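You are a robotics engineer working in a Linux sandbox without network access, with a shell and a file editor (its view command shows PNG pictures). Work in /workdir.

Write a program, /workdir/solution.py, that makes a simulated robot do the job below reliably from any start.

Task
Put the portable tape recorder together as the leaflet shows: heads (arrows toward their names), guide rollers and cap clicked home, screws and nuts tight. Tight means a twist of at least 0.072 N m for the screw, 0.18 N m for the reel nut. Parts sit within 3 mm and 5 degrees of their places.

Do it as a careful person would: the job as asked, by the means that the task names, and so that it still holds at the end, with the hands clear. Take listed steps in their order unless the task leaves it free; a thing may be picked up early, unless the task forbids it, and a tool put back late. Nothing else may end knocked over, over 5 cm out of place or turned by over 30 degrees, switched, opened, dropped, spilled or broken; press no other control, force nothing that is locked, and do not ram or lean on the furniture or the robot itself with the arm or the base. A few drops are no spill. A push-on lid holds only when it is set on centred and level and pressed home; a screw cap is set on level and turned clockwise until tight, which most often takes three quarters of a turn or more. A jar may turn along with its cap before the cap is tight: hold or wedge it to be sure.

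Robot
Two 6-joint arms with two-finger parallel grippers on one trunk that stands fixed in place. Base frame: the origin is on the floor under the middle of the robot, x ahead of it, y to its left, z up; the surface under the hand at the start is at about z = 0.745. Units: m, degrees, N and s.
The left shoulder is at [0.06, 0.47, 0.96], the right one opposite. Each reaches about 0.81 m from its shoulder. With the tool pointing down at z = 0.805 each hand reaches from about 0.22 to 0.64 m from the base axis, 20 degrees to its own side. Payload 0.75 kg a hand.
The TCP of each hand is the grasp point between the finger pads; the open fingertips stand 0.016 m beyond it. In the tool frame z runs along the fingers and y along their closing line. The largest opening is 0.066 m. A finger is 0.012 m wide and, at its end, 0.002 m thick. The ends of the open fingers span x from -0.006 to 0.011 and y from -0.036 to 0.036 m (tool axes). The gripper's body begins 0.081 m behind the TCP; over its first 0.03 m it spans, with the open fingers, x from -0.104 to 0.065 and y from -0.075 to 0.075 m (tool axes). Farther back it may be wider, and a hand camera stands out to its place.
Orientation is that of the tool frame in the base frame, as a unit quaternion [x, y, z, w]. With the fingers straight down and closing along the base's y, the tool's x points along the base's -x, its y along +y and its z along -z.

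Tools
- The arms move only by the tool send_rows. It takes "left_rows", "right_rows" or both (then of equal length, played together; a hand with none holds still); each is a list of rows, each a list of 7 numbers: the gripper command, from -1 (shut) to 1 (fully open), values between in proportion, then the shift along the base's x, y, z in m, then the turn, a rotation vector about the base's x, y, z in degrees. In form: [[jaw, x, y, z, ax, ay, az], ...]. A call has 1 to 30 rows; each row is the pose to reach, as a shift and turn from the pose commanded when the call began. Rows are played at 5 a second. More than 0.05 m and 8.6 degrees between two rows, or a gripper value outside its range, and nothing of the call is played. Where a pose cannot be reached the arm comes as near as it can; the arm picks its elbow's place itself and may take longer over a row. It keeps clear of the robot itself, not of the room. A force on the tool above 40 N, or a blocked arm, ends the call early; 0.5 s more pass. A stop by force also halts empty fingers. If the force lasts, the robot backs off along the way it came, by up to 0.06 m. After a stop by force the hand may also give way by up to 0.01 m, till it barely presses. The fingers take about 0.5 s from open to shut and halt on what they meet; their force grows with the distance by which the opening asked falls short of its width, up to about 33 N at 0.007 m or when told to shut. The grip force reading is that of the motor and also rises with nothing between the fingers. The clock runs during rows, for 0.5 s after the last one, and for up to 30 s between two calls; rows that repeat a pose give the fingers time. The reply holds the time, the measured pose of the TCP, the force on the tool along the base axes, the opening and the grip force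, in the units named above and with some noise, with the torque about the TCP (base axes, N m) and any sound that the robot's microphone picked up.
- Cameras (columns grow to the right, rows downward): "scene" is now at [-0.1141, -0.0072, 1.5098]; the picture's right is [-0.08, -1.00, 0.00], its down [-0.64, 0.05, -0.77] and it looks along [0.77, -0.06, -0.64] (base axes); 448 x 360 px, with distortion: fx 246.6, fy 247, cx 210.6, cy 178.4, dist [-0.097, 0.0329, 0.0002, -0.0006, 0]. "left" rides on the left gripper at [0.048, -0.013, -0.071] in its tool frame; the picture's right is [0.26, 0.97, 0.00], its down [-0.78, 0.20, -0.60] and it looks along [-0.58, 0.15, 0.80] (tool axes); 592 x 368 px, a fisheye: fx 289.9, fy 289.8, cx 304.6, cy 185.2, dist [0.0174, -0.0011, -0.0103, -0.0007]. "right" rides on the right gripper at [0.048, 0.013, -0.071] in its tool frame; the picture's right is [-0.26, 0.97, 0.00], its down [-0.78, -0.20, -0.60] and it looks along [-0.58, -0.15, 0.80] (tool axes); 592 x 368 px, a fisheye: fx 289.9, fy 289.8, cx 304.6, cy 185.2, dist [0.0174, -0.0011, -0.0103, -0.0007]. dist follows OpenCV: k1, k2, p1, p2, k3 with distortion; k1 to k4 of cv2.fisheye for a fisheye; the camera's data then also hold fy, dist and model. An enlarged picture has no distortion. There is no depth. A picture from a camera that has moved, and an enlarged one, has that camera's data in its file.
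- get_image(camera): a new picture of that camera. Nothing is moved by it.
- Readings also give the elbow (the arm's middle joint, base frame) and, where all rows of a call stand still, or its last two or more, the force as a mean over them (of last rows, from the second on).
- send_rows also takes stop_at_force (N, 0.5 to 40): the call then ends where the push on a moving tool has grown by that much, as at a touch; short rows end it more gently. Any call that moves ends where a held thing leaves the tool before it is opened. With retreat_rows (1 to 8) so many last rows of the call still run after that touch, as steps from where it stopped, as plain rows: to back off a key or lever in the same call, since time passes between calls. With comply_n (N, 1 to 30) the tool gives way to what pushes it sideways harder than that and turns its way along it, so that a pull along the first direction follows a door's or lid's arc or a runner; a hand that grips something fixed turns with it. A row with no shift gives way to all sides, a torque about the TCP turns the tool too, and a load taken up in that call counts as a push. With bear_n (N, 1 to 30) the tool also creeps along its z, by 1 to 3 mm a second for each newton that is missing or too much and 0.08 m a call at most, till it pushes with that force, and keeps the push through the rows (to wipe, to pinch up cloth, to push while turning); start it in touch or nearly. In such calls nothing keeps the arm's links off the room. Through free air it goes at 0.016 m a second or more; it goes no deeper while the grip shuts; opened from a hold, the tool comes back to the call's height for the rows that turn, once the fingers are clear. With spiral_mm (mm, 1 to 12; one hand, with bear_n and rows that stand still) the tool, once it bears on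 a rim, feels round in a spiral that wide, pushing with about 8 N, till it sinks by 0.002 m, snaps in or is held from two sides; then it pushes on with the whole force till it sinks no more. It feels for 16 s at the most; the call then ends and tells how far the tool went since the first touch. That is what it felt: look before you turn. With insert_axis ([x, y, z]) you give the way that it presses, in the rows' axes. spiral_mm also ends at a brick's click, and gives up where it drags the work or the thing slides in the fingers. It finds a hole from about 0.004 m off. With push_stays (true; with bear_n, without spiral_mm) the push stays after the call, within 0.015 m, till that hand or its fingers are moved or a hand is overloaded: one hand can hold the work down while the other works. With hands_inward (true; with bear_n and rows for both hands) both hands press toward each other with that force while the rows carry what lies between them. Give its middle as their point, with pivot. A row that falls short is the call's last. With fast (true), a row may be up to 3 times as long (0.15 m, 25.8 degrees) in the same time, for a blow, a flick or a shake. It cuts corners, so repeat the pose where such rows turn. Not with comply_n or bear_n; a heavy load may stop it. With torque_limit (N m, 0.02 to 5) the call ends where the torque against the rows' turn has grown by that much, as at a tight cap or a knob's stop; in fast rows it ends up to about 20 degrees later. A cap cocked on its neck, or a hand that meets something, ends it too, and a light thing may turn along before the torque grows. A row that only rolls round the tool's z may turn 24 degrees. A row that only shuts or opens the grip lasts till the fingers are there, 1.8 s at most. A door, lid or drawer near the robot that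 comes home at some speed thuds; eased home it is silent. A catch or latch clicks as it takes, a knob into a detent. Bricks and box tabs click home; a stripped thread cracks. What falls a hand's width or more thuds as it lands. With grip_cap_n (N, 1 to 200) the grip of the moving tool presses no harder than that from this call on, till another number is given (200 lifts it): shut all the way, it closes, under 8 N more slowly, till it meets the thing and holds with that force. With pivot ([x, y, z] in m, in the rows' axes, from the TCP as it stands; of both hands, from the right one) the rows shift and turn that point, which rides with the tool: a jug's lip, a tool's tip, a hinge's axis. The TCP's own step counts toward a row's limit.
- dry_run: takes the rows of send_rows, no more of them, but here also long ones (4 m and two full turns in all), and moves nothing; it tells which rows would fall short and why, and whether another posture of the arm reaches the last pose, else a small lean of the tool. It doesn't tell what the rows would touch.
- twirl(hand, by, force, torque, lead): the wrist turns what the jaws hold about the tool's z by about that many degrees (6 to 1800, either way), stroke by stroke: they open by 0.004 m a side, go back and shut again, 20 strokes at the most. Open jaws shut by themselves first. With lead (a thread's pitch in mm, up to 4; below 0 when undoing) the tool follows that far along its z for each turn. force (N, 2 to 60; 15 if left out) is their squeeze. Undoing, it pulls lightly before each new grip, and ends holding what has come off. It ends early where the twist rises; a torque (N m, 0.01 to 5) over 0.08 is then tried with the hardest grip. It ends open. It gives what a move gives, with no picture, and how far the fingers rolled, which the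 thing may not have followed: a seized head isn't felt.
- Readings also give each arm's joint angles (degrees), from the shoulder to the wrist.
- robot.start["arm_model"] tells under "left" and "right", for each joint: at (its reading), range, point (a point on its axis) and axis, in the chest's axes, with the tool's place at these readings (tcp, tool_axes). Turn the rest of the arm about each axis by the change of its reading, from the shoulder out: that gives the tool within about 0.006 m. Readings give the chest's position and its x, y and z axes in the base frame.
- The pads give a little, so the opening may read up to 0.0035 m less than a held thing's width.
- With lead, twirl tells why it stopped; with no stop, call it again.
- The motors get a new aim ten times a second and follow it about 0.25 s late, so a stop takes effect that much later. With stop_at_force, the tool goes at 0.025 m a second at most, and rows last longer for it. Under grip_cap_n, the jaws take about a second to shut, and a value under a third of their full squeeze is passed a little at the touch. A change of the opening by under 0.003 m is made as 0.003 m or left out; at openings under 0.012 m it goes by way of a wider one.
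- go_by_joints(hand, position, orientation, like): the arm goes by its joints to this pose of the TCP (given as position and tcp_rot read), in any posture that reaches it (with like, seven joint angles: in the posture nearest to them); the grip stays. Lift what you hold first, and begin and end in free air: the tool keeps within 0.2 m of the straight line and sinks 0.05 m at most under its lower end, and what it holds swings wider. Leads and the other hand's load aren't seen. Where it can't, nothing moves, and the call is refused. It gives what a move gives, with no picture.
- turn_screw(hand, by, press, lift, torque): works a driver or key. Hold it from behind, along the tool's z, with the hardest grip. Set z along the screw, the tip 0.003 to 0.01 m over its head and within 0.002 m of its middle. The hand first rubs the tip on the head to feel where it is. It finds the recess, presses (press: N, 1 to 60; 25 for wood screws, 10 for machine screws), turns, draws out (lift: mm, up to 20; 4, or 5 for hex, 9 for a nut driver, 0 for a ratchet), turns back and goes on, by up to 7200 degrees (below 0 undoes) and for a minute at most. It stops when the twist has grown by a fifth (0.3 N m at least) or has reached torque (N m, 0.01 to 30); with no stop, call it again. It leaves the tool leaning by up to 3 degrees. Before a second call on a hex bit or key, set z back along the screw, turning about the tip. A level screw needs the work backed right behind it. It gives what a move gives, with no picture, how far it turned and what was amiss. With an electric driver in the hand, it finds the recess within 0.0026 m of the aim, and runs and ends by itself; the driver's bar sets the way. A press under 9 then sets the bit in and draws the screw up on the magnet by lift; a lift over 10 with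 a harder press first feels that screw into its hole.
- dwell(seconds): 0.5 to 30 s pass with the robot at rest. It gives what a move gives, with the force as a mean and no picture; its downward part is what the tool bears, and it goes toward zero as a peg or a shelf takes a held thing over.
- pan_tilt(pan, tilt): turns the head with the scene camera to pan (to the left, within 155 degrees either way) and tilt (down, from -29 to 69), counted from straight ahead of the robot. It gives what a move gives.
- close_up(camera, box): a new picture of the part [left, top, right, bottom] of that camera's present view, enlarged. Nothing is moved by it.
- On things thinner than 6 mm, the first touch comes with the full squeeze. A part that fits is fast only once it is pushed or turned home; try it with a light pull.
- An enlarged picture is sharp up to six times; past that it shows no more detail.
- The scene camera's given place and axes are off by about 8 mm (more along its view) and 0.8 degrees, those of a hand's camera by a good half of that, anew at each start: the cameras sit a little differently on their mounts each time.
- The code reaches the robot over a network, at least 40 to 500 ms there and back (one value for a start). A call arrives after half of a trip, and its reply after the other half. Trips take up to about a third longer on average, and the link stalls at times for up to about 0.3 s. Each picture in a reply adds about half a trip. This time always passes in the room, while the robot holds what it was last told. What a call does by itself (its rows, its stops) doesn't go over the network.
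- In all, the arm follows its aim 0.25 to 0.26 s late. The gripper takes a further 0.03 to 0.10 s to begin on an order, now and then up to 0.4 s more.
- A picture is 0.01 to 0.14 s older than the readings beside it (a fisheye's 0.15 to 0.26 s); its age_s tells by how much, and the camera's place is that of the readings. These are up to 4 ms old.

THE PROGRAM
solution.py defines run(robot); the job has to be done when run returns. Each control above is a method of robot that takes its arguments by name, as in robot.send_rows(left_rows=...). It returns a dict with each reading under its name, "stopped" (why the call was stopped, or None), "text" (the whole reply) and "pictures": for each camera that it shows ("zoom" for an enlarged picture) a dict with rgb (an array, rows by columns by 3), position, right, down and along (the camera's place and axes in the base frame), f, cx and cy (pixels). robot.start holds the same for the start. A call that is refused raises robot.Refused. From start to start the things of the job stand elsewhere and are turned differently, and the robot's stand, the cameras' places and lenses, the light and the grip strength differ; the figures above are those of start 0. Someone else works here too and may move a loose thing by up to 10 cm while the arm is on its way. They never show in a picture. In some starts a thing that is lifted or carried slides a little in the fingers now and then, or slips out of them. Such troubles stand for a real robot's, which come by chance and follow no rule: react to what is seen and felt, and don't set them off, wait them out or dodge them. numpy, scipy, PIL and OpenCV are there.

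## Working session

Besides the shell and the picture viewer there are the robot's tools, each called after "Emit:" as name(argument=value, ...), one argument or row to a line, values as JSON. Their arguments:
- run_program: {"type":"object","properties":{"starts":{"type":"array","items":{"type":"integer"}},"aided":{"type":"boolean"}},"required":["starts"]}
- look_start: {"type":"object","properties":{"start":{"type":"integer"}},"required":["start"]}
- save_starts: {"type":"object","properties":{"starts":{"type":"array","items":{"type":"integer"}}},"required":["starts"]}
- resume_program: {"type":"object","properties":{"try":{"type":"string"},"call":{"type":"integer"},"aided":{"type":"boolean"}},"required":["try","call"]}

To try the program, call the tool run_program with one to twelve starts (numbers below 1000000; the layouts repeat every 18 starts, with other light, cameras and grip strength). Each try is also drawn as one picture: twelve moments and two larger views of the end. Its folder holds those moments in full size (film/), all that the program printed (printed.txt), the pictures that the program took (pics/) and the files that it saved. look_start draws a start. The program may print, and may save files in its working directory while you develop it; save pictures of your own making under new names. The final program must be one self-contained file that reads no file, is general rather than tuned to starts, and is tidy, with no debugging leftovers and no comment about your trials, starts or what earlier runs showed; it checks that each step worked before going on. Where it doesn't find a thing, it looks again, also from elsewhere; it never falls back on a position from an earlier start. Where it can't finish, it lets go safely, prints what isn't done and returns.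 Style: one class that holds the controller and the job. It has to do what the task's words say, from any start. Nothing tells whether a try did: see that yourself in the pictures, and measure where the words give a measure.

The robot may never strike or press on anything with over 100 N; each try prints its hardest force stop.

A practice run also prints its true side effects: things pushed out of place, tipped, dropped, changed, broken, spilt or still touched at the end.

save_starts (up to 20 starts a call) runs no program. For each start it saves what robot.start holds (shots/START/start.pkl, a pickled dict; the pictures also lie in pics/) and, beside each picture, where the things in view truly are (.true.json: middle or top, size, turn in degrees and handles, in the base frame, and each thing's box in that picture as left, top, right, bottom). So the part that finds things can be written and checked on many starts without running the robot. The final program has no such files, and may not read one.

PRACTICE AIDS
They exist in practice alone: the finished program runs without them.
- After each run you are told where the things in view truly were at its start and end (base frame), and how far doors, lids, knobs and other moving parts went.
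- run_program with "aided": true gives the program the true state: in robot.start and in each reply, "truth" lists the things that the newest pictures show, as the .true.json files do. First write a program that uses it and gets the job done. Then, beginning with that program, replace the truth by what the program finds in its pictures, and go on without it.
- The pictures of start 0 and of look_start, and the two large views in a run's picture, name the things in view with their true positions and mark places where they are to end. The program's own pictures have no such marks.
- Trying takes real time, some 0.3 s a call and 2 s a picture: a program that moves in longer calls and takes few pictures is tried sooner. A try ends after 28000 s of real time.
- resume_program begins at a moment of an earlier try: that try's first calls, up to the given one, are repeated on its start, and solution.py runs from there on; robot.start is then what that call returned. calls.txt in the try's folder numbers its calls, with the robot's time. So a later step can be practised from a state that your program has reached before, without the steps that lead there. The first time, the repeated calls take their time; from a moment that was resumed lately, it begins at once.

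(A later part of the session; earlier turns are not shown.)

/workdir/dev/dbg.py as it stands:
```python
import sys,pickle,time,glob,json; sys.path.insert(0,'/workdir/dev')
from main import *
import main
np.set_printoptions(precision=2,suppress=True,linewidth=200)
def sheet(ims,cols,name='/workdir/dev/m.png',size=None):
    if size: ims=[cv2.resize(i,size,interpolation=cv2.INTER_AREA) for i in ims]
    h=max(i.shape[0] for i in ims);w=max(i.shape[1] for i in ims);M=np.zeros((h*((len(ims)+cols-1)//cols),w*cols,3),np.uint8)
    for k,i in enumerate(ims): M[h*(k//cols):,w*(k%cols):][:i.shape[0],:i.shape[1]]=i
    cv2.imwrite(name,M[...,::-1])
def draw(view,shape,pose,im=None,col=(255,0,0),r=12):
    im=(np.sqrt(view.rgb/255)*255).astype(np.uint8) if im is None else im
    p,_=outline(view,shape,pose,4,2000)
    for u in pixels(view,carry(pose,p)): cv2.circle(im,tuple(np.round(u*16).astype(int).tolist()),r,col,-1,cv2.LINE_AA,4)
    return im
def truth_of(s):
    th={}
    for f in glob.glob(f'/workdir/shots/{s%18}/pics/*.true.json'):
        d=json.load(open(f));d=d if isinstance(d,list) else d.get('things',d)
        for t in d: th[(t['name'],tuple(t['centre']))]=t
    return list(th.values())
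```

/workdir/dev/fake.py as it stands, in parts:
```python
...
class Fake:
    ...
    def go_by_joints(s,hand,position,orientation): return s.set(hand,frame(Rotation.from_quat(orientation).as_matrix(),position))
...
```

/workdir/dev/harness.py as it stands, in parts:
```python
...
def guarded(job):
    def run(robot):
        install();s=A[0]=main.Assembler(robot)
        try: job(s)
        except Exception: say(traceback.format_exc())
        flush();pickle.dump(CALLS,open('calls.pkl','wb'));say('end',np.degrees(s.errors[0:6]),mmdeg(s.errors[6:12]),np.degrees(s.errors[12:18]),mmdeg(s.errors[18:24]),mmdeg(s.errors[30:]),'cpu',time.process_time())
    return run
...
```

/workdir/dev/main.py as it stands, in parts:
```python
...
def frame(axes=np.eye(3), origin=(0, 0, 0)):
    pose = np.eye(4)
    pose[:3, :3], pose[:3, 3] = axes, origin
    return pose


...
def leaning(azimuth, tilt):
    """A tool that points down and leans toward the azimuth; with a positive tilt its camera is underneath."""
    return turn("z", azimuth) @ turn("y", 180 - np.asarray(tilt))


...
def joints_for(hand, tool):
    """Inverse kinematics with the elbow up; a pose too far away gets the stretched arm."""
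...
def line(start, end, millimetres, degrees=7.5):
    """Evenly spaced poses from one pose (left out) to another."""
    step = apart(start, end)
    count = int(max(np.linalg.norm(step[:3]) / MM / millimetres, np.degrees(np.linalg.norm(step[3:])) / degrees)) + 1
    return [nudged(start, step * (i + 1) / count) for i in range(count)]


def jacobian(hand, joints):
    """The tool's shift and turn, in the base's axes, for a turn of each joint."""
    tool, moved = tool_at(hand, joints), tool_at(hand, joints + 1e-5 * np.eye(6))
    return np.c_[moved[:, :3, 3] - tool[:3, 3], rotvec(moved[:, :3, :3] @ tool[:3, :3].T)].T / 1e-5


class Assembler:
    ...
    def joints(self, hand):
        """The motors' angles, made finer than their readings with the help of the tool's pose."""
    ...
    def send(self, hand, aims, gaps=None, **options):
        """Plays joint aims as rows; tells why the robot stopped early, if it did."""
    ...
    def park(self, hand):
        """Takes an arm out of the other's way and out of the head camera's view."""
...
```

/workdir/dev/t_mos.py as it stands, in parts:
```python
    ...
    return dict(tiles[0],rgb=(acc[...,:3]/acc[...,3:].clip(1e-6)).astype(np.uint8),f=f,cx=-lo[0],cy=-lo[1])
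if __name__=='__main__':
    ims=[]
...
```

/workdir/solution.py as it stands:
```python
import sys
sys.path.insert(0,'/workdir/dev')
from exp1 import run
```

```bash
cd /workdir; grep -v "look " runs/011_start5/log.txt | cut -c1-170 | head -120
```

```text
     6 block [0.3  0.21 0.75]
     6 screwdriver [ 0.29 -0.06  0.76]
     6 reel nut [0.4  0.23 0.74]
     6 reel nut [ 0.34 -0.31  0.74]
    32   fingers True 0.93 188 [ 1.5 -3.  -6.7  0.1 -0.2  0. ] 0.0s
    32   rec True 0.87 437 [ 3.3 -1.6 -0.8  2.1  1.  -2.5] 0.0s
    40   fingers True 0.97 188 [-0. -0. -0. -0. -0.  0.] 0.0s
    40   rec True 0.86 384 [ 0.8  2.6  4.9  0.6 -0.1  0.1] 0.6s
    47   fingers True 0.96 188 [ 0. -0. -0.  0. -0. -0.] 0.0s
    47   rec True 0.89 450 [ 0.4 -0.3 -0.5 -0.1 -0.3 -0. ] 0.0s
    63   fingers True 0.93 183 [ 1.2  4.6 -5.8  0.1 -0.5 -0.2] 0.0s
    63   rec True 0.87 390 [-1.4  2.4 -1.2  0.7 -0.3  1.3] 0.0s
    70   fingers True 0.98 184 [-0.  -0.1 -0.1  0.  -0.  -0.1] 0.0s
    70   rec True 0.8 401 [-1.6 -2.2 -1.  -0.6 -0.7  0.5] 0.0s
    77   fingers True 0.92 184 [ 0.   0.   0.   0.  -0.1  0. ] 0.0s
    77   rec True 0.82 349 [ 0.   1.1  0.4  0.2  0.1 -0.1] 0.0s
    77 ===== record head
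    77 TAKE record head left lean -95 cost 3.84 rise 0.0 last False end [0.46 0.28 0.75] 75 90
    88   rest record head False 0.53 moved [ 3.69  8.12 -0.17] at [518.69 289.12 753.83] tilt 90.56
    88 TAKE record head left lean -100 cost 3.87 rise 0.0 last False end [0.46 0.28 0.75] 75 90
    97   rest record head False 0.73 moved [-3.92 -7.29  0.31] at [514.77 281.83 754.14] tilt 89.8
    97 TAKE record head left lean 50 cost 1.65 rise 0.0 last True end [0.46 0.07 0.82] -150 0
   102   rest record head True 0.74 moved [-0.3   0.78  0.5 ] at [514.47 282.61 754.64] tilt 90.47
   109   settle 4 calls, miss [-0.61 -0.12 -1.26] of 1.5
   110   rest record head True 0.72 moved [ 0.28 -0.21  0.16] at [514.76 282.4  754.8 ] tilt 91.02
   115   settle 5 calls, miss [ 0.09  0.08 -0.46] of 0.6
   121   settle 5 calls, miss [-1.31 -0.09 -1.79] of 0.6
   122   grip 0 -> 16.6 33.0
   131   held 0.77 grip at [3.81 0.03 9.24] slid [-0.05  0.03 -0.36] [-0.8 -2.5 -0.6] gap 16.6
   131   rec True 0.86 384 [ 0.8 -0.4  1.7 -0.3 -0.3 -0. ] 0.0s
   137   settle 5 calls, miss [ 1.22  1.12 -1.86] of 1
   138   held 0.78 grip at [3.77 0.04 9.17] slid [-0.04  0.01 -0.07] [-0.1 -0.5 -0.2] gap 16.6
   138   rec True 0.87 389 [ 0.1 -0.2  0.4 -0.1 -0.  -0.1] 0.0s
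   144   settle 5 calls, miss [ 0.13 -0.54  2.25] of 0.35
   145   to 8.0 off [ 0.96 -2.25 11.64] tilt 0.69 F [-3.0, 4.4, 1.3] gap 16.6
   147   to 6.0 off [-0.18 -0.5   7.92] tilt 0.35 F [-5.0, 7.5, 3.4] gap 16.6
   148   to 4.0 off [-0.11 -0.69  7.89] tilt 0.27 F [-2.5, 1.3, 3.4] gap 16.6
   150   to 2.0 off [-0.05 -0.74  7.68] tilt 0.3 F [-3.8, 2.2, 4.6] gap 16.6
   152   to 0.0 off [ 0.06 -0.5   6.49] tilt 0.21 F [-3.8, -1.0, 5.6] gap 16.6
   153   push 5 off [-0.09 -0.4   6.27] tilt 0.38 F [1.6, -3.2, 5.7] gap 16.6
   155   push 10 off [-0.17 -0.33  5.11] tilt 0.85 F [-1.1, 4.4, 11.5] gap 16.6
   156   push 15 off [-0.06 -0.38  3.35] tilt 1.29 F [1.1, 2.2, 16.2] gap 16.6
   158   push 20 off [-0.18 -0.41 -0.34] tilt 2.19 F [0.1, 2.9, 20.6] gap 16.6
   159   push 25 off [ 0.07 -0.53 -0.52] tilt 2.24 F [2.1, 0.4, 27.9] gap 16.6
   160   push 30 off [-0.78 -1.06 -2.11] tilt 2.82 F [0.6, 3.8, 33.6] gap 16.6
   160 time_s: 160.5
left_position: [0.4553, 0.0584, 0.8447]
left_tcp_rot: [-0.219, 0.896, 0.086, 0.376]
left_ft_force: [0.6, 3.8, 33.6]
left_mean force: [0.22, 3.34, 33.48]
left_moment: [0.55, -0.23, -0.03]
left_width: 0.0166
left_gripper_force: 32.5
left_joint angles: [60.6, 50.8, 0.0, 62.4, -48.4, 72.0, 106.0]
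left_elbow: [0.1931, 0.2349, 1.103]
right_position: [0.1994, -0.6782, 0.9952]
right_tcp_rot: [0.46, 0.888, 0.005, -0.007]
right_ft_force: [0.1, -0.7, -0.3]
right_mean force: [0.36, -0.21, 0.08]
right_moment: [0.02, -0.04, 0.02]
right_width: 0.0659
right_gripper_force: 0.1
right_joint angles: [-56.3, -18.4, 0.0, 121.5, 0.0, 77.9, -1.6]
right_elbow: [0.039, -0.4381, 1.263]
left joints allow a turn about the tool's z of: [280.0, -60.0]
chest position: [-0.0004, 0.0001, 0.9599]
chest axes: [[1.0, 0.0, 0.0005], [0.0, 1.0, 0.0], [-0.0005, 0.0, 1.0]]
head pan, tilt: [-4.4, 51.6]
   162   eased off [-0.85 -0.89 -1.75] tilt 0.44 F [-4.4, 4.3, 0.7] gap 16.6
   163   held 0.63 grip at [0.94 0.1  6.68] slid [-2.83  0.05 -2.49] [-0.1  4.8 -1.2] gap 16.6
   163   rec True 0.82 359 [-0.2  0.2 -0.  -0.   0.   0.1] 0.0s
   163   seen off [-1.64 -1.36  2.24] tilt 5.32 F [-3.9, 5.1, 2.0] gap 16.6
   165   grip 27 -> 26.7 0.0
   168   rec True 0.82 400 [-0.2 -0.2  0.1 -0.1  0.   0.1] 0.0s
   168   RESULT 0.68 [-17.09 -61.42   9.6 ] -58.37 1.12
   168 ===== playback head
   168 TAKE playback head left lean -40 cost 1.96 rise 0.0 last True end [0.46 0.03 0.82] -90 0
   174   rest playback head False 0.64 moved [-0.51 -0.77  0.29] at [426.49 459.23 754.29] tilt 89.7
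   174 TAKE playback head left lean -95 cost 5.13 rise 0.0 last False end [0.46 0.28 0.75] -168 90
   183   rest playback head True 0.75 moved [0.57 1.82 0.54] at [427.06 461.05 754.83] tilt 89.19
   187   settle 2 calls, miss [ 0.41 -0.06  0.29] of 1.5
   188   rest playback head True 0.75 moved [-0.18 -0.15 -0.2 ] at [426.87 460.9  754.63] tilt 88.35
   194   settle 5 calls, miss [-0.1  -0.48  1.15] of 0.6
   196   settle 2 calls, miss [0.29 0.24 0.34] of 0.6
   197   grip 0 -> 16.6 33.1
   204   held 0.81 grip at [ 2.54 -0.11 10.13] slid [ 0.84 -0.11  0.33] [ 0.2  0.1 -0.2] gap 16.6
   208   settle 3 calls, miss [ 0.4   0.56 -0.84] of 2
   210   grip 27 -> 26.7 0.0
   212 TAKE playback head left lean 50 cost 2.62 rise 0.0 last True end [0.46 0.03 0.82] -170 0
   221   rest playback head True 0.75 moved [1.43 1.06 0.86] at [461.43 281.06 754.86] tilt 90.45
   225   settle 2 calls, miss [ 0.47 -0.64 -0.74] of 1.5
   226   rest playback head True 0.76 moved [ 0.1  -0.24 -0.46] at [461.53 280.82 754.4 ] tilt 90.83
   232   settle 5 calls, miss [-1.57  0.03 -1.43] of 0.6
   235   settle 3 calls, miss [ 0.1  -0.4   0.02] of 0.6
   236   grip 0 -> 16.6 32.9
   246   held 0.81 grip at [ 2.55  0.15 10.66] slid [0.01 0.15 0.9 ] [-0.3 -2.4  0.1] gap 16.6
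   246   rec True 0.87 364 [ 0.2 -0.1  0.6 -0.3  0.   0.1] 0.0s
   252   settle 5 calls, miss [ 0.44 -0.05 -0.57] of 1
   253   held 0.8 grip at [ 2.6   0.14 10.57] slid [ 0.05 -0.01 -0.09] [-0.  -0.1 -0. ] gap 16.6
   253   rec True 0.84 368 [ 0.  -0.2  0.2 -0.1 -0.   0. ] 0.0s
   259   settle 5 calls, miss [-0.24  0.96 -1.45] of 0.35
   260   to 8.0 off [-0.08 -0.71  8.86] tilt 0.37 F [0.2, -0.3, 0.4] gap 16.6
   261   to 6.0 off [-0.01 -1.83  8.61] tilt 0.73 F [-0.9, 1.5, 1.4] gap 16.6
   262   to 4.0 off [-0.32 -0.23  7.77] tilt 0.39 F [-4.6, 5.8, 3.5] gap 16.6
   264   to 2.0 off [-0.16 -0.39  7.58] tilt 0.58 F [-4.4, 3.3, 5.4] gap 16.6
   266   to 0.0 off [-0.19 -0.43  7.43] tilt 0.57 F [-4.6, 2.8, 6.7] gap 16.6
   267   push 5 off [-0.48 -0.05  6.45] tilt 0.47 F [2.3, -3.2, 7.3] gap 16.6
   269   push 10 off [-0.49 -0.01  6.16] tilt 0.81 F [0.8, -0.8, 11.0] gap 16.6
   270   push 15 off [-0.41 -0.03  5.59] tilt 1.44 F [1.3, 0.8, 17.4] gap 16.6
   271   push 20 off [-0.29  0.11  4.11] tilt 1.92 F [0.8, 3.5, 21.3] gap 16.6
   273   push 25 off [-0.42 -0.27  0.68] tilt 2.74 F [2.1, -0.1, 23.9] gap 16.6
   274   push 30 off [-1.09 -0.28 -0.29] tilt 3.01 F [1.0, 1.2, 32.5] gap 16.6
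   274 time_s: 274.2
left_position: [0.4516, 0.0249, 0.8465]
left_tcp_rot: [-0.07, 0.917, 0.025, 0.392]
left_ft_force: [1.0, 1.2, 32.5]
left_mean force: [2.18, 2.41, 31.06]
left_moment: [0.28, -0.35, -0.09]
left_width: 0.0166
left_gripper_force: 33.0
```

```bash
cd /workdir; grep -E "^ +[0-9]+ " runs/011_start5/log.txt | grep -v "look \|settle\| rec " | cut -c1-150 | awk '$1>274'; echo; grep -E "^ +[0-9]+ " runs/011_start23/log.txt | grep -v "look \|settle\| rec \|fingers\|time_s" | cut -c1-150 | awk '$1>70'
```

```text
   276   eased off [-1.27 -0.3  -0.62] tilt 0.74 F [-1.5, -0.2, 2.0] gap 16.6
   277   held 0.66 grip at [1.78 0.16 9.34] slid [-0.82  0.02 -1.23] [-0.2 -1.2 -0.5] gap 16.6
   277   seen off [-0.66 -0.33  0.83] tilt 0.71 F [-1.4, 1.0, 2.4] gap 16.6
   278   grip 27 -> 26.6 0.1
   282   RESULT 0.71 [ 16.26 -61.56   9.77] -78.41 0.66
   282 ===== head cover
   282 TAKE head cover left lean 10 cost 0.02 rise 0.0 last True end [0.46 0.07 0.81] -90 0
   289   rest head cover False 0.63 moved [  1.32 -21.57  -1.11] at [361.32 -28.57 760.89] tilt 1.57
   289 TAKE head cover left lean 5 cost 2.52 rise 0.0 last True end [0.46 0.07 0.81] -90 0
   294   rest head cover True 0.46 moved [ -0.94 -25.88   3.64] at [360.38 -54.46 764.53] tilt 0.18
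   302   rest head cover True 0.4 moved [ 0.17 -0.29  0.59] at [360.55 -54.75 765.12] tilt 0.8
   313   grip 0 -> 32.6 32.9
   325   held 0.64 grip at [ 2.67 -0.14 13.22] slid [-0.68 -0.14  2.76] [ 2.2 -1.3  0.1] gap 32.6
   332   held 0.64 grip at [ 2.7  -0.12 13.42] slid [0.02 0.02 0.2 ] [ 0.1  0.3 -0. ] gap 32.6
   340   to 31.0 off [ 0.63 -0.99 29.71] tilt 0.42 F [10.1, -9.5, -0.8] gap 32.6
   342   to 23.2 off [ 1.49  0.29 21.46] tilt 0.4 F [7.0, -7.1, -1.2] gap 32.6
   343   to 15.5 off [ 2.85 -0.33 18.02] tilt 0.66 F [1.3, -0.5, -0.2] gap 32.6
   346   to 7.8 off [ 2.39  0.86 10.34] tilt 0.43 F [-5.4, 5.2, -1.8] gap 32.6
   348   to 0.0 off [ 3.81 -1.25  8.74] tilt 1.5 F [6.4, -5.9, 6.3] gap 32.6
   350   push 4 off [-0.32  1.42 11.74] tilt 0.35 F [-6.5, 7.4, -0.8] gap 32.6
   350 time_s: 349.6
   351   eased off [ 1.01  0.27 18.95] tilt 0.64 F [-6.8, 7.7, -2.2] gap 32.6
   352   held 0.66 grip at [ 2.04 -0.14 13.49] slid [-0.66 -0.02  0.07] [-0.1 -1.5 -0.1] gap 32.6
   352   seen off [ 0.67  1.43 19.33] tilt 0.9 F [-4.0, 4.0, -1.1] gap 32.6
   354   grip 42 -> 42.6 0.1
   357   RESULT 0.65 [-20.5  -61.81  22.41] 0.97 2.34
   357 ===== screw
   357 MISHAP there is no way to bring the screw to its place
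   360   grip 60 -> 59.5 0.1
   361   grip 60 -> 60.0 0.0
   361 end [ 0.88  0.05 -0.03 -2.01  0.57 -1.37] [ 2.6 -2.3  6.7 -0.1 -0.1  0. ] [-0.06 -0.18  0.2   0.45 -0.33  0.71] [-4.1 -1.1  6.1  0.4 -0.   0.2]

    75 ===== capstan sleeve
    75 TAKE capstan sleeve right lean 15 cost 0.09 rise 0.0 last True end [ 0.46 -0.03  0.81] 40 0
    81   rest capstan sleeve True 0.8 moved [ 0.21  4.62 -1.61] at [ 342.21 -133.38  752.69] tilt 0.2
    87   rest capstan sleeve True 0.86 moved [-0.03  1.64 -0.31] at [ 342.18 -131.74  752.38] tilt 0.82
    96   grip 0 -> 11.7 33.0
   102   held 0.25 grip at [ 2.97  0.   11.07] slid [0. 0. 0.] [0. 0. 0.] gap 11.7
   108   held 0.25 grip at [ 2.97  0.   11.07] slid [0. 0. 0.] [0. 0. 0.] gap 11.7
   114   to 22.0 off [ 3.    0.5  26.72] tilt 0.72 F [-1.7, -2.5, 0.8] gap 11.7
   117   to 16.5 off [ 2.6   1.67 22.46] tilt 1.09 F [-1.4, -1.4, 0.3] gap 11.7
   119   to 11.0 off [ 3.42  2.04 20.84] tilt 1.32 F [-5.9, -4.9, 3.9] gap 11.7
   122   to 5.5 off [ 6.26  3.77 20.9 ] tilt 2.02 F [1.0, 0.3, 8.8] gap 11.4
   125   to 0.0 off [ 8.16  5.73 20.86] tilt 2.79 F [2.1, 2.3, 10.7] gap 11.7
   127   push 4 off [-0.36 -1.66 20.66] tilt 0.26 F [-3.4, -3.1, 1.8] gap 11.7
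   128   eased off [ 1.5  -1.   22.64] tilt 0.28 F [-2.2, -3.9, -1.1] gap 11.7
   128   held 0.3 grip at [ 2.97  0.   11.07] slid [0. 0. 0.] [0. 0. 0.] gap 11.7
   128   seen off [ 1.6  -0.82 22.84] tilt 0.39 F [-2.5, -3.6, -0.6] gap 11.7
   130   grip 23 -> 22.5 0.0
   133   RESULT 0.05 [ 90.43 -57.59  20.41] 130.12 3.75
   133 ===== pinch roller
   133 TAKE pinch roller right lean 15 cost 0.07 rise 0.0 last True end [ 0.44 -0.03  0.81] 10 0
   138   rest pinch roller True 0.82 moved [ 2.55  5.71 -2.05] at [ 432.55 -180.29  750.5 ] tilt 0.71
   142   rest pinch roller True 0.63 moved [0.54 0.79 0.7 ] at [ 433.09 -179.5   751.19] tilt 2.65
   153   !! stopped in row 2 (right hand): the force on the tool passed its limit at 42 N (the readings are from after the stop); the commanded pose i
   153 MISHAP stopped in row 2 (right hand): the force on the tool passed its limit at 42 N (the readings are from after the stop); the commanded pose
   154   grip 60 -> 60.0 0.0
   155   grip 60 -> 59.7 0.2
   155 ===== roller cap
   155 TAKE roller cap right lean 10 cost 0.04 rise 0.0 last True end [ 0.44 -0.03  0.83] 30 0
   162   rest roller cap True 0.9 moved [ 4.51 -0.8   0.11] at [249.51 -40.8  750.51] tilt 0.25
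   168   rest roller cap True 0.71 moved [ 0.1   0.28 -0.35] at [249.61 -40.52 750.16] tilt 0.77
   178   grip 0 -> 16.5 32.9
   184   held 0.59 grip at [ 1.98 -2.47 16.2 ] slid [-0.78 -2.47  0.85] [ 3.5 -0.4 -2.6] gap 16.5
   191   held 0.72 grip at [ 1.87 -2.96 16.3 ] slid [-0.11 -0.49  0.09] [-0.1  0.6 -0.1] gap 16.5
   199   to 8.0 off [ 2.95  2.31 15.56] tilt 0.74 F [2.0, 1.7, 2.2] gap 16.5
   201   to 6.0 off [ 2.77  2.54 12.33] tilt 0.75 F [1.3, 1.6, 1.5] gap 16.5
   203   to 4.0 off [2.26 2.39 9.83] tilt 0.57 F [1.3, 0.9, 0.4] gap 16.5
   205   to 2.0 off [1.9  2.08 8.7 ] tilt 0.48 F [-2.1, -2.1, 1.2] gap 16.5
   207   to 0.0 off [3.05 3.5  8.43] tilt 0.91 F [0.6, 1.6, 5.8] gap 16.5
   208   push 5 off [-1.55 -1.81  7.95] tilt 0.99 F [-3.0, -3.9, -0.2] gap 16.5
   209   push 10 off [-0.92 -1.26  7.45] tilt 0.73 F [2.7, 2.5, 2.4] gap 16.5
   211   push 15 off [-0.04 -1.41  6.76] tilt 0.46 F [3.3, 4.0, 6.8] gap 16.5
   212   push 20 off [ 0.11 -1.14  6.62] tilt 0.37 F [9.1, 9.7, 12.0] gap 16.5
   213   push 25 off [-1.62 -1.64  4.7 ] tilt 0.6 F [9.2, 11.2, 13.9] gap 16.2
   214   push 30 off [-1.74 -1.4   1.78] tilt 0.61 F [7.8, 8.7, 19.5] gap 16.2
   216   eased off [-1.46 -0.79  2.24] tilt 0.81 F [-6.1, -6.7, 2.4] gap 16.2
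   216   held 0.65 grip at [ 0.3  -3.1  16.52] slid [-1.57 -0.13  0.23] [ 0.2 -6.6 -0.3] gap 16.2
   216   seen off [ 1.09 -0.16  2.19] tilt 5.96 F [-5.0, -5.2, 2.9] gap 16.2
   219   grip 27 -> 27.3 0.0
   222   RESULT 0.84 [ 85.47 -80.8   18.47] 119.52 1.1
   222 ===== guide roller
   222 TAKE guide roller left lean 0 cost 0.0 rise 0.0 last True end [0.47 0.18 0.81] -89 0
   234   rest guide roller True 0.75 moved [-1.53  2.63  1.38] at [491.47 452.63 754.48] tilt 0.65
   240   rest guide roller True 0.75 moved [ 0.16 -0.37  0.06] at [491.63 452.26 754.54] tilt 0.36
   251   grip 0 -> 22.8 33.1
   256   held 0.74 grip at [2.39 0.1  8.63] slid [-0.94  0.1   0.23] [-0.   0.2  0.3] gap 22.8
   262   held 0.7 grip at [2.37 0.09 8.64] slid [-0.02 -0.01  0.02] [-0.1 -0.1  0. ] gap 22.8
   268   to 17.3 off [ 0.38 -0.92 16.47] tilt 0.3 F [2.5, -2.3, -0.7] gap 22.8
   269   to 13.0 off [ 0.03 -1.17 16.06] tilt 0.37 F [1.6, -0.1, 5.1] gap 22.8
   271   to 8.7 off [ 0.38 -1.29 15.91] tilt 0.47 F [-3.2, 2.0, 8.8] gap 22.8
   273   to 4.3 off [ 0.36 -1.65 15.93] tilt 0.85 F [-3.3, 3.2, 11.3] gap 22.5
   276   to 0.0 off [ 0.44 -2.98 14.95] tilt 1.19 F [-3.2, 1.1, 13.3] gap 22.5
   277   push 5 off [-0.46 -2.1  12.08] tilt 0.65 F [0.6, -1.5, -1.6] gap 22.2
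   278   push 10 off [-0.46 -1.93 11.23] tilt 0.59 F [3.6, -3.6, 3.2] gap 22.2
   280   push 15 off [-0.53 -1.25  5.32] tilt 0.36 F [2.9, -2.2, 3.3] gap 22.2
   281   push 20 off [-0.53 -0.67  1.16] tilt 0.29 F [6.0, -4.0, 12.4] gap 22.2
   282   push 25 off [-0.22 -0.5   0.75] tilt 0.34 F [5.3, -4.0, 22.1] gap 22.2
   283   push 30 off [-0.24 -0.49  0.59] tilt 0.33 F [4.3, -2.7, 26.0] gap 22.2
   284   eased off [-0.36 -0.59  1.21] tilt 0.28 F [4.3, -3.0, 1.2] gap 22.2
   285   held 0.74 grip at [2.66 0.13 7.91] slid [ 0.29  0.04 -0.74] [-0.3  0.8  0.1] gap 22.2
   285   seen off [-0.38  0.03  1.85] tilt 0.62 F [4.3, -4.0, 0.8] gap 22.2
   287   grip 34 -> 34.2 0.1
   290   RESULT 0.71 [-126.18  -50.4     2.33] 0.41 0.45
   290 ===== reel table
   290 TAKE reel table left lean 20 cost 0.29 rise 0.0 last True end [0.56 0.12 0.81] -30 0
   296   rest reel table True 0.9 moved [0.52 1.84 0.04] at [393.52 314.84 751.34] tilt 0.37
   299   rest reel table True 0.91 moved [ 0.15 -0.45  0.12] at [393.67 314.39 751.45] tilt 0.34
   310   grip 0 -> 51.0 33.3
   318   held 0.84 grip at [ 1.85  0.08 10.2 ] slid [0.01 0.08 0.25] [0.  0.1 0.4] gap 51.0
   324   held 0.86 grip at [ 1.85  0.07 10.2 ] slid [-0.01 -0.01  0.  ] [ 0. -0.  0.] gap 51.0
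   329   to 36.5 off [-1.24  0.5  34.95] tilt 0.43 F [3.3, -1.6, 0.0] gap 51.0
   331   to 27.4 off [ 0.16 -0.23 30.23] tilt 0.12 F [1.5, -0.9, 0.6] gap 51.0
   334   to 18.2 off [ 0.6  -0.69 21.98] tilt 0.02 F [0.5, -1.0, 1.0] gap 51.0
   336   to 9.1 off [ 0.62 -0.42 11.55] tilt 0.33 F [-1.3, 1.7, 1.8] gap 51.0
   338   to 0.0 off [ 0.58 -0.53  2.41] tilt 0.02 F [1.4, -1.2, 1.3] gap 51.0
   339   push 4 off [-0.05 -0.18  0.81] tilt 0.04 F [6.1, -4.6, 4.5] gap 51.0
   340   eased off [-0.16 -0.17  0.98] tilt 0.04 F [5.2, -3.8, -1.2] gap 51.0
   341   held 0.74 grip at [ 1.83  0.05 10.24] slid [-0.02 -0.02  0.04] [0.2 0.1 0.2] gap 51.0
   341   seen off [-0.52  0.05  0.73] tilt 0.17 F [5.1, -4.7, -1.7] gap 51.0
   343   grip 63 -> 63.0 0.0
   346   RESULT 0.77 [-72.1   41.71   0.79] 60.19 0.3
   346 ===== empty reel
   346 TAKE empty reel left lean 15 cost 0.09 rise 0.0 last True end [0.56 0.12 0.83] 20 0
   351   rest empty reel True 0.82 moved [-0.5   4.59 -0.49] at [681.5  367.59 749.51] tilt 0.08
   356   rest empty reel True 0.82 moved [0.16 0.04 0.36] at [681.67 367.62 749.87] tilt 0.09
   366   grip 0 -> 7.5 32.8
   372   held 0.78 grip at [  3.9  -58.91   8.41] slid [3.95 0.34 0.06] [ 0.1 -1.1  4.2] gap 7.5
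   378   held 0.75 grip at [  3.98 -58.93   8.33] slid [ 0.08 -0.02 -0.09] [ 0.1 -0.   0.1] gap 7.5
   384   to 22.5 off [ 1.83 -0.97 23.3 ] tilt 0.38 F [5.2, -3.6, -0.2] gap 7.5
   386   to 16.9 off [-0.15  0.92 14.41] tilt 0.3 F [-3.9, 2.0, -0.2] gap 7.5
   387   to 11.2 off [ 1.82 -0.46 14.33] tilt 0.47 F [1.1, -0.3, 1.4] gap 7.5
   389   to 5.6 off [ 2.62 -1.18 10.1 ] tilt 0.87 F [1.0, 0.0, 4.2] gap 7.5
   391   to 0.0 off [ 2.26 -0.23  3.84] tilt 0.95 F [-0.3, 0.5, 0.4] gap 7.5
   392   push 4 off [0.03 0.36 1.1 ] tilt 0.16 F [-4.3, 2.0, 1.3] gap 7.5
   393   eased off [0.03 0.06 1.1 ] tilt 0.16 F [-7.1, 4.5, -0.3] gap 7.5
   394   held 0.76 grip at [  3.45 -58.96   7.85] slid [-0.53 -0.03 -0.48] [ 0.4  1.9 -0. ] gap 7.5
   394   seen off [0.02 0.07 1.51] tilt 2.07 F [-6.2, 4.3, -0.1] gap 7.5
   396   grip 17.5 -> 17.4 0.1
   399   RESULT 0.75 [-71.81  42.39  14.57] 109.76 0.22
   399 ===== reel nut
   399 TAKE reel nut left lean 20 cost 0.28 rise 0.0 last True end [0.56 0.12 0.84] 170 0
   407   rest reel nut True 0.84 moved [0.07 0.28 0.18] at [400.34 234.48 751.24] tilt 0.14
   411   rest reel nut True 0.65 moved [ 0.03 -0.8  -0.8 ] at [400.37 233.68 750.44] tilt 0.28
   419   grip 0 -> 25.2 32.9
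   427   held 0.74 grip at [2.29 0.3  9.76] slid [-0.4   0.3  -0.15] [ 0.3 -0.3  0.4] gap 25.2
   433   held 0.71 grip at [2.23 0.36 9.85] slid [-0.07  0.05  0.1 ] [-0.1 -0.1  0.1] gap 25.2
   439   to 11.5 off [ 0.58 -1.64 13.3 ] tilt 0.43 F [-4.4, 4.1, -0.2] gap 25.2
   440   to 10.6 off [0.16 0.03 9.34] tilt 0.18 F [-3.6, 4.1, 0.8] gap 25.2
   441   to 9.8 off [-0.04 -0.39  9.56] tilt 0.15 F [-3.2, 1.5, -1.2] gap 25.2
   442   to 8.9 off [ 0.03 -0.37  9.65] tilt 0.14 F [-2.2, 2.0, -0.4] gap 25.2
   443   to 8.0 off [ 0.11 -0.5   9.7 ] tilt 0.09 F [-2.2, 1.9, 0.4] gap 25.2
   444   push 4 off [ 0.34 -1.24  9.07] tilt 0.19 F [2.5, -2.6, 1.5] gap 25.2
   445   eased off [0.14 0.31 9.47] tilt 0.22 F [-1.0, 0.5, -0.7] gap 25.2
   446   held 0.73 grip at [ 2.17  0.38 10.01] slid [-0.06  0.02  0.15] [-0.2 -0.1  0.2] gap 25.2
   446   seen off [0.53 0.06 9.45] tilt 0.27 F [0.4, 0.5, 0.4] gap 25.2
   448   grip 35.5 -> 35.4 0.1
   451   RESULT 0.76 [-72.32  42.7   30.32] -100.04 0.23
   451 end [ 1.11  0.13 -0.16 -1.88  0.5  -1.44] [ 0.7 -3.9 -0.1  0.2  0.1  0.5] [-0.08 -0.64  0.07  0.58  0.05  1.52] [-0.6  0.4  0.7  0.3  0.8 -1. ]
```

```bash
cd /workdir; grep "fingers\|rec " runs/011_start23/log.txt | head -18; grep -i -v "send_rows$\|close_up$" runs/011_start23/calls.txt | head; cat > dev/t_ctl.py <<'E'
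from dbg import *
C=[c for f in sys.argv[1:] for c in pickle.load(open(f,'rb'))]
D=np.degrees
k=0
for i,c in enumerate(C):
    if c['caller']=='follow' or 1:
        if 20<=i<52: print(i,c['caller'][:6],len(c['aims']),'daim',D(c['aims'][-1]-c['aim0']),'dq',D(c['q']-c['q0']),'aim-q',D(c['aims'][-1]-c['q']))
E
python3 dev/t_ctl.py runs/011_start5/calls.pkl
```

```text
    32   fingers True 0.93 180 [-3.5 -0.  -2.4  0.3 -0.4 -0.3] 0.7s
    32   rec True 0.85 448 [ 3.2 -1.3 -0.7  2.1  1.2 -2.5] 0.0s
    40   fingers True 0.95 180 [-0.  0. -0. -0. -0.  0.] 0.0s
    40   rec True 0.87 384 [ 0.7  2.1  4.5  0.5 -0.3  0.1] 0.7s
    47   fingers True 0.97 180 [ 0. -0.  0.  0. -0. -0.] 0.0s
    47   rec True 0.88 452 [ 0.5 -0.6 -0.7 -0.1 -0.2 -0.1] 0.0s
    62   fingers True 0.76 179 [ 0.6 -0.3 -0.6 -0.  -0.5  1.3] 0.0s
    62   rec True 0.86 391 [-5.1  1.8 -7.8  1.1 -0.8  2.2] 0.0s
    68   fingers True 0.88 181 [ 0.  -0.  -0.1  0.2  0.1  0.1] 0.0s
    68   rec True 0.61 401 [-1.3 -0.4  2.  -0.1  0.2  0.9] 0.0s
    75   fingers True 0.76 180 [-0.   0.   0.1  0.1 -0.1  0.1] 0.0s
    75   rec True 0.8 330 [ 1.2  5.6  1.5  0.6 -0.1 -0.9] 0.0s
   102   rec True 0.83 355 [ 1.3  2.3  0.6 -0.5 -0.1  0.3] 0.0s
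   108   rec True 0.83 293 [-0.1  0.5  0.2 -0.2 -0.1  0.1] 0.0s
   128   rec True 0.84 286 [ 0.1  0.1 -0.2 -0.2 -0.   0.1] 0.0s
   133   rec True 0.81 350 [ 0.8  0.3  0.1 -0.2 -0.1  0.1] 0.0s
   184   rec True 0.86 303 [ 2.2  1.2  0.  -0.4 -0.1  0.1] 0.0s
   191   rec True 0.86 296 [-0.2 -0.2 -0.1 -0.1  0.   0.1] 0.0s
1 2.9 s go_by_joints
2 5.9 s go_by_joints
13 50.6 s go_by_joints
92 155.9 s go_by_joints
150 227.9 s go_by_joints
20 glide 4 daim [-2.22  3.03  2.67 -1.87 -4.88  2.03] dq [-2.03  2.88  2.09 -1.55 -5.12  1.75] aim-q [-0.16 -0.51 -0.15 -0.48  0.31  0.37]
21 glide 1 daim [ 0.01  0.14  0.21 -0.23  0.76  0.25] dq [ 0.    0.3   0.31 -0.41  0.69  0.3 ] aim-q [-0.16 -0.67 -0.25 -0.31  0.38  0.32]
22 glide 1 daim [ 0.01 -0.74 -0.46  0.35 -0.45 -0.31] dq [-0.04  0.09 -0.04  0.08 -0.08  0.01] aim-q [-0.12 -1.49 -0.67 -0.03  0.01 -0.01]
23 glide 1 daim [ 0.26 -0.24 -0.06  0.09 -0.11 -0.07] dq [-0.03 -0.01 -0.27  0.27  0.08 -0.03] aim-q [ 0.17 -1.73 -0.46 -0.21 -0.18 -0.04]
24 g 1 daim [0. 0. 0. 0. 0. 0.] dq [ 0.02 -0.01 -0.01 -0.03 -0.    0.02] aim-q [ 0.15 -1.72 -0.44 -0.18 -0.18 -0.06]
25 glide 1 daim [-0.44  1.6  -0.16 -0.92 -0.48 -0.24] dq [-0.16  0.66 -0.08 -0.61 -0.78 -0.27] aim-q [-0.13 -0.77 -0.52 -0.49  0.12 -0.03]
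26 glide 1 daim [-0.08  0.38 -0.07 -0.1   0.56  0.02] dq [-0.02  0.19 -0.12 -0.1   0.21 -0.04] aim-q [-0.2  -0.58 -0.47 -0.49  0.47  0.02]
27 glide 1 daim [-0.07  0.19  0.41 -0.    0.09  0.31] dq [-0.02  0.22  0.13 -0.01  0.39  0.11] aim-q [-0.24 -0.61 -0.19 -0.48  0.16  0.23]
28 glide 1 daim [-0.05 -0.61 -0.44  0.01 -0.56 -0.32] dq [-0.04 -0.01  0.   -0.05 -0.21  0.07] aim-q [-0.25 -1.22 -0.64 -0.41 -0.19 -0.16]
29 glide 1 daim [-0.01 -0.03 -0.08  0.25 -0.1  -0.13] dq [ 0.   -0.01 -0.02  0.04 -0.22 -0.02] aim-q [-0.26 -1.23 -0.7  -0.21 -0.07 -0.27]
30 glide 3 daim [-0.28  1.78 -0.07 -0.47 -0.94  0.77] dq [-0.2   0.91 -0.1  -0.39 -1.08  0.47] aim-q [-0.34 -0.36 -0.67 -0.29  0.07  0.04]
31 glide 1 daim [-0.08  0.29  0.39  0.28  0.4   0.05] dq [-0.24  0.49 -0.1   0.21  0.28 -0.01] aim-q [-0.18 -0.57 -0.17 -0.22  0.18  0.09]
32 glide 1 daim [ 0.38 -0.79  0.13 -0.29 -0.41  0.05] dq [ 0.    0.02  0.03 -0.12  0.   -0.03] aim-q [ 0.2  -1.38 -0.07 -0.38 -0.22  0.17]
33 glide 1 daim [ 0.16 -0.23  0.1   0.02 -0.15  0.08] dq [ 0.15 -0.02  0.17 -0.05 -0.27  0.12] aim-q [ 0.2  -1.59 -0.14 -0.32 -0.09  0.13]
34 glide 1 daim [ 0.01 -0.21 -0.43  0.24  0.39 -0.3 ] dq [ 0.02  0.02 -0.   -0.05  0.2   0.08] aim-q [ 0.19 -1.82 -0.56 -0.03  0.09 -0.24]
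35 g 1 daim [0. 0. 0. 0. 0. 0.] dq [ 0.   -0.03 -0.01  0.09 -0.03 -0.27] aim-q [ 0.19 -1.78 -0.55 -0.12  0.12  0.02]
36 glide 3 daim [ 0.   -1.9   0.8   0.33  1.05 -1.2 ] dq [-0.01 -1.69  0.6   0.21  0.54 -0.63] aim-q [ 0.2  -1.99 -0.35 -0.    0.63 -0.54]
37 glide 27 daim [-55.21  -1.65 -11.84  91.06   2.27 -52.45] dq [-54.81  -3.14 -11.88  90.41   2.98 -52.9 ] aim-q [-0.21 -0.5  -0.3   0.65 -0.08 -0.09]
38 g 1 daim [0. 0. 0. 0. 0. 0.] dq [-0.01  0.02  0.18  0.09 -0.2   0.02] aim-q [-0.2  -0.52 -0.48  0.55  0.12 -0.11]
39 glide 4 daim [ 0.76  0.7   1.44 -1.67 -3.4   1.36] dq [ 0.27  0.98  0.81 -1.39 -2.89  1.2 ] aim-q [ 0.29 -0.8   0.15  0.28 -0.39  0.05]
40 glide 1 daim [ 0.28 -0.89  0.45 -0.19 -0.31 -0.38] dq [ 0.17  0.    0.49 -0.22 -0.4  -0.32] aim-q [ 0.41 -1.69  0.11  0.31 -0.3  -0.01]
41 glide 1 daim [ 0.11 -0.31 -0.4   0.22  0.35  0.46] dq [ 0.3  -0.   -0.02 -0.07  0.03  0.23] aim-q [ 0.22 -2.01 -0.28  0.6   0.02  0.22]
42 glide 1 daim [-0.4  -0.31 -0.02  0.11  0.06 -0.29] dq [-0.01 -0.04 -0.04  0.09  0.28  0.3 ] aim-q [-0.17 -2.28 -0.26  0.62 -0.2  -0.37]
43 glide 1 daim [-0.17 -0.27  0.02  0.02 -0.48 -0.33] dq [ 0.   -0.05 -0.05  0.   -0.29 -0.02] aim-q [-0.35 -2.5  -0.19  0.63 -0.38 -0.68]
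44 g 1 daim [0. 0. 0. 0. 0. 0.] dq [-0.02 -0.03 -0.    0.05 -0.03  0.02] aim-q [-0.33 -2.47 -0.19  0.58 -0.35 -0.7 ]
45 glide 1 daim [-0.03 -0.21  0.82 -0.52 -0.63 -0.18] dq [-0.05 -0.17  0.34 -0.19 -0.6  -0.58] aim-q [-0.31 -2.51  0.29  0.25 -0.38 -0.3 ]
46 glide 1 daim [ 0.26 -0.01  0.12 -0.2  -0.    0.64] dq [-0.03 -0.27  0.49 -0.28 -0.38  0.36] aim-q [-0.02 -2.25 -0.08  0.33 -0.   -0.02]
47 glide 1 daim [ 0.07  0.84 -0.73  0.26  0.64  0.02] dq [ 0.02 -0.02 -0.07  0.03  0.72  0.02] aim-q [ 0.02 -1.4  -0.74  0.56 -0.08 -0.02]
48 glide 1 daim [ 0.04  0.27 -0.3   0.05 -0.6  -0.  ] dq [-0.   -0.   -0.17  0.   -0.41 -0.02] aim-q [ 0.06 -1.12 -0.87  0.61 -0.26 -0.  ]
49 glide 1 daim [ 0.04  0.28 -0.13  0.05  0.34  0.02] dq [ 0.02  0.01 -0.05  0.1   0.01  0.04] aim-q [ 0.09 -0.85 -0.95  0.56  0.06 -0.02]
50 insert 4 daim [ 0.02  0.5  -0.02  0.01 -0.39 -0.51] dq [-0.02  0.18 -0.12  0.15 -0.4  -0.34] aim-q [ 0.13 -0.53 -0.86  0.41  0.08 -0.19]
51 insert 5 daim [-0.    0.19  0.4  -0.13  0.11 -0.18] dq [ 0.01  0.47 -0.22 -0.26  0.51 -0.29] aim-q [ 0.12 -0.82 -0.23  0.54 -0.32 -0.08]
```

```bash
cd /workdir; python3 -c "import matplotlib; print(matplotlib.__version__)"; cat > dev/t_ctl.py <<'E'
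from dbg import *
D=np.degrees
def plot(xs,ys,cols,title,yl=None):
    im=np.full((300,400,3),255,np.uint8);xs=np.array(xs);ys=np.array(ys)
    x0,x1=xs.min(),xs.max();y0,y1=yl or (ys.min(),ys.max())
    for x,y,c in zip(xs,ys,cols): cv2.circle(im,(int(10+380*(x-x0)/(x1-x0)),int(290-270*(y-y0)/(y1-y0))),2,c,-1)
    cv2.line(im,(0,int(290-270*(0-y0)/(y1-y0))),(400,int(290-270*(0-y0)/(y1-y0))),(0,0,0))
    cv2.putText(im,f'{title} x {x0:.2f}..{x1:.2f} y {y0:.2f}..{y1:.2f}',(5,12),0,.42,(0,0,0));return im
C=[c for f in sys.argv[1:] for c in pickle.load(open(f,'rb'))]
for c in C:
    c['e']=D(c['aims'][-1]-c['q']);c['dq']=D(c['q']-c['q0']);J=jacobian(c['hand'],c['q']);c['tau']=J.T@np.r_[c['F'],c['M']];c['g']=J[2]
if __name__=='__main__':
    ims=[]
    for j in range(6):
        S=[c for c in C if c['caller']=='glide' and abs(c['dq'][j])>.15 and len(c['aims'])<8]
        ims.append(plot([c['g'][j] if j else c['g'][1] for c in S],[c['e'][j] for c in S],[((255,0,0) if c['hand']=='left' else (255,160,0)) if c['dq'][j]>0 else ((0,0,255) if c['hand']=='left' else (0,200,200)) for c in S],f'j{j} e vs lever'))
    for j in range(6):
        ims.append(plot([c['e'][j] for c in C],[c['tau'][j] for c in C],[(255,0,0) if c['hand']=='left' else (0,0,255) for c in C],f'j{j} tau vs e'))
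        x=np.radians([c['e'][j] for c in C]);y=np.array([c['tau'][j] for c in C]);k=np.polyfit(x,y,1);print(j,k,np.std(y-np.polyval(k,x)))
    sheet(ims,3)
E
python3 dev/t_ctl.py runs/011_start5/calls.pkl runs/011_start23/calls.pkl
```

```text
Traceback (most recent call last):
  File "<string>", line 1, in <module>
    import matplotlib; print(matplotlib.__version__)
    ^^^^^^^^^^^^^^^^^
ModuleNotFoundError: No module named 'matplotlib'
/workdir/dev/t_ctl.py:6: RuntimeWarning: invalid value encountered in scalar divide
  for x,y,c in zip(xs,ys,cols): cv2.circle(im,(int(10+380*(x-x0)/(x1-x0)),int(290-270*(y-y0)/(y1-y0))),2,c,-1)
Traceback (most recent call last):
  File "/workdir/dev/t_ctl.py", line 16, in <module>
    ims.append(plot([c['g'][j] if j else c['g'][1] for c in S],[c['e'][j] for c in S],[((255,0,0) if c['hand']=='left' else (255,160,0)) if c['dq'][j]>0 else ((0,0,255) if c['hand']=='left' else (0,200,200)) for c in S],f'j{j} e vs lever'))
               ~~~~^^^^^^^^^^^^^^^^^^^^^^^^^^^^^^^^^^^^^^^^^^^^^^^^^^^^^^^^^^^^^^^^^^^^^^^^^^^^^^^^^^^^^^^^^^^^^^^^^^^^^^^^^^^^^^^^^^^^^^^^^^^^^^^^^^^^^^^^^^^^^^^^^^^^^^^^^^^^^^^^^^^^^^^^^^^^^^^^^^^^^^^^^^^^^^^^^^^^^^^^^^^^^^^^^^^^^^^^^^^^
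  File "/workdir/dev/t_ctl.py", line 6, in plot
    for x,y,c in zip(xs,ys,cols): cv2.circle(im,(int(10+380*(x-x0)/(x1-x0)),int(290-270*(y-y0)/(y1-y0))),2,c,-1)
                                                 ~~~^^^^^^^^^^^^^^^^^^^^^^^
ValueError: cannot convert float NaN to integer
```

```bash
cd /workdir; sed -i 's/x0,x1=xs.min(),xs.max();/x0,x1=xs.min(),xs.max()+1e-6;/' dev/t_ctl.py; python3 dev/t_ctl.py runs/011_start5/calls.pkl runs/011_start23/calls.pkl
```

```text
0 [-23.91  -0.02] 0.413090482639147
1 [-98.44  -2.11] 1.8111550956792644
2 [-25.37  -0.18] 1.7570496144719572
3 [-32.56   0.13] 0.3479855324812639
4 [-2.1   0.03] 1.0312693821590446
5 [-4.81  0.  ] 0.04825031467171925
```

View /workdir/dev/m.png

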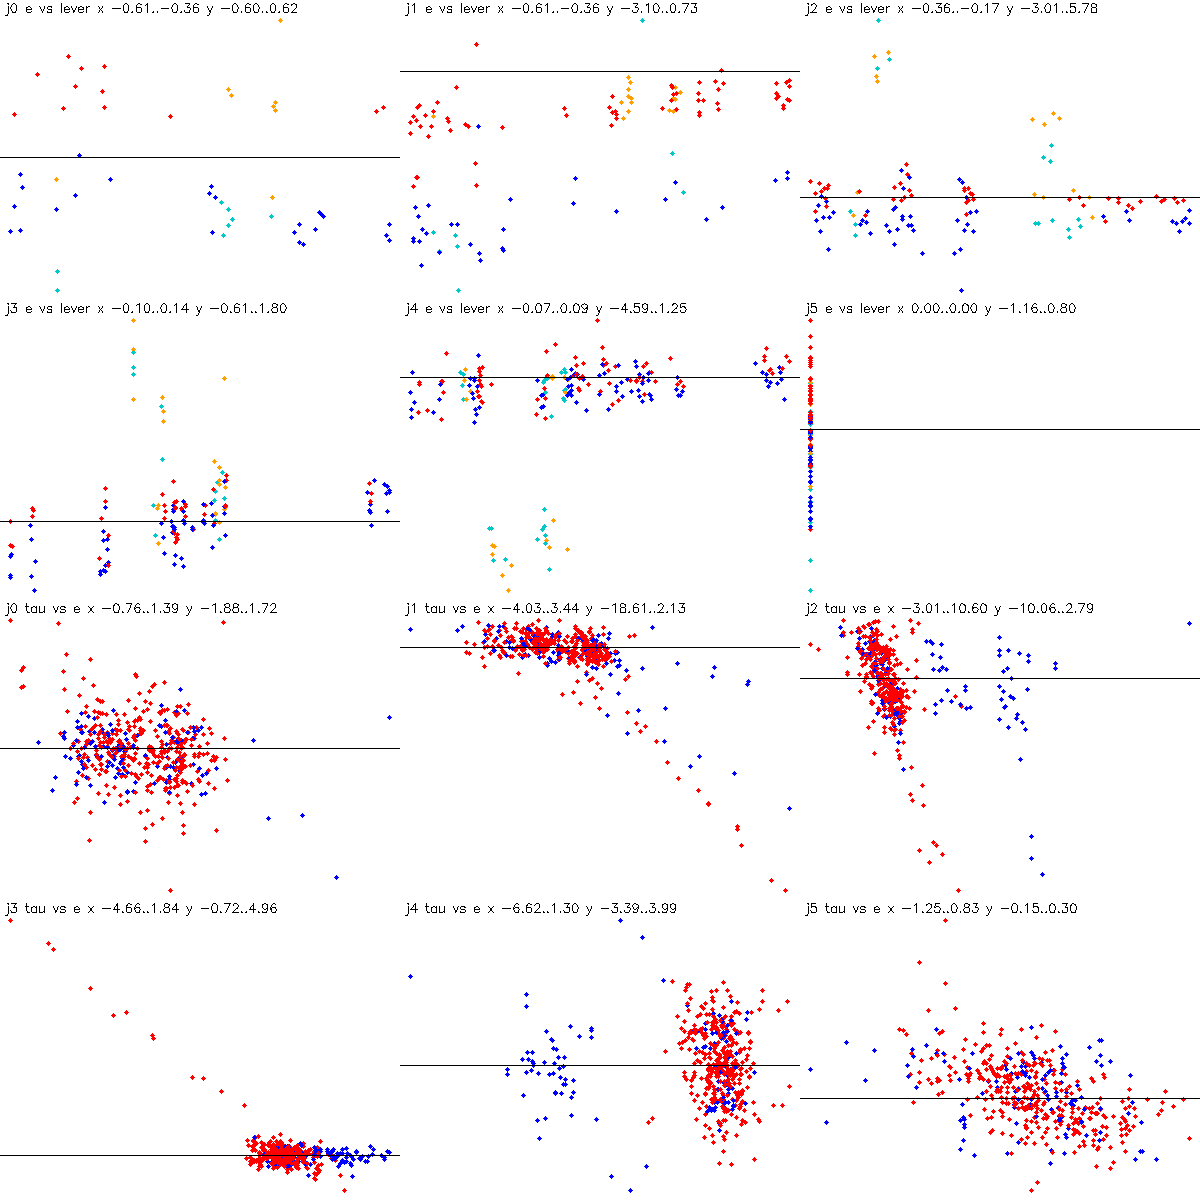

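```bash
cd /workdir; grep -o "stopped in row.*" runs/011_start23/log.txt | head -1 | cut -c1-500; cat > dev/exp2.py <<'E'
from harness import *
D=np.degrees;R=np.radians
def job(s):
    h='left';s.park('right')
    P=frame(origin=(.5,.08,.93))@leaning(-40,25)
    s.reply=s.robot.go_by_joints(hand=h,position=P[:3,3].tolist(),orientation=Rotation.from_matrix(P[:3,:3]).as_quat().tolist())
    a=s.arms[h];a.aim=q=joints_for(h,P);out=[]
    def go(tag,*aims):
        s.send(h,[q+R(x) for x in aims]);out.append((tag,D(a.aim-q),D(s.joints(h)-q),s.reply[h+'_ft_force'],s.reply[h+'_moment']))
    one=np.ones(6)
    for sg in (1,-1):
        for i in range(8): go('rep%d'%sg,-sg*one,-2*sg*one,-2*sg*one,-2*sg*one,-sg*one,0*one)
    for i in range(8): go('slow',-one,-2*one,-2*one,-2*one,-one,-.5*one,-.25*one,-.1*one,0*one,0*one)
    for i in range(8): go('hold',0*one)
    for i in range(4): go('hold10',*[0*one]*10)
    for i in range(3):
        s.reply=s.robot.dwell(seconds=3);out.append(('dwell',D(a.aim-q),D(s.joints(h)-q),0,0))
    for x in np.r_[np.arange(0,2,.1),np.arange(2,-2,-.1),np.arange(-2,0.01,.1)]: go('stair',x*one)
    for amp in (.3,.6,1):
      for i in range(5):
        t=np.random.uniform(-.4,.4,6);w=np.array([.5,2,.8,.6,.6,.6])
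        go('dither%.1f'%amp,*[t+w*amp*(-1)**k*(1-k/10) for k in range(11)])
    pickle.dump(out,open('out.pkl','wb'))
run=guarded(job)
E
sed -i 's/exp1/exp2/' solution.py
```

```text
stopped in row 2 (right hand): the force on the tool passed its limit at 42 N (the readings are from after the stop); the commanded pose is now the measured one []
```

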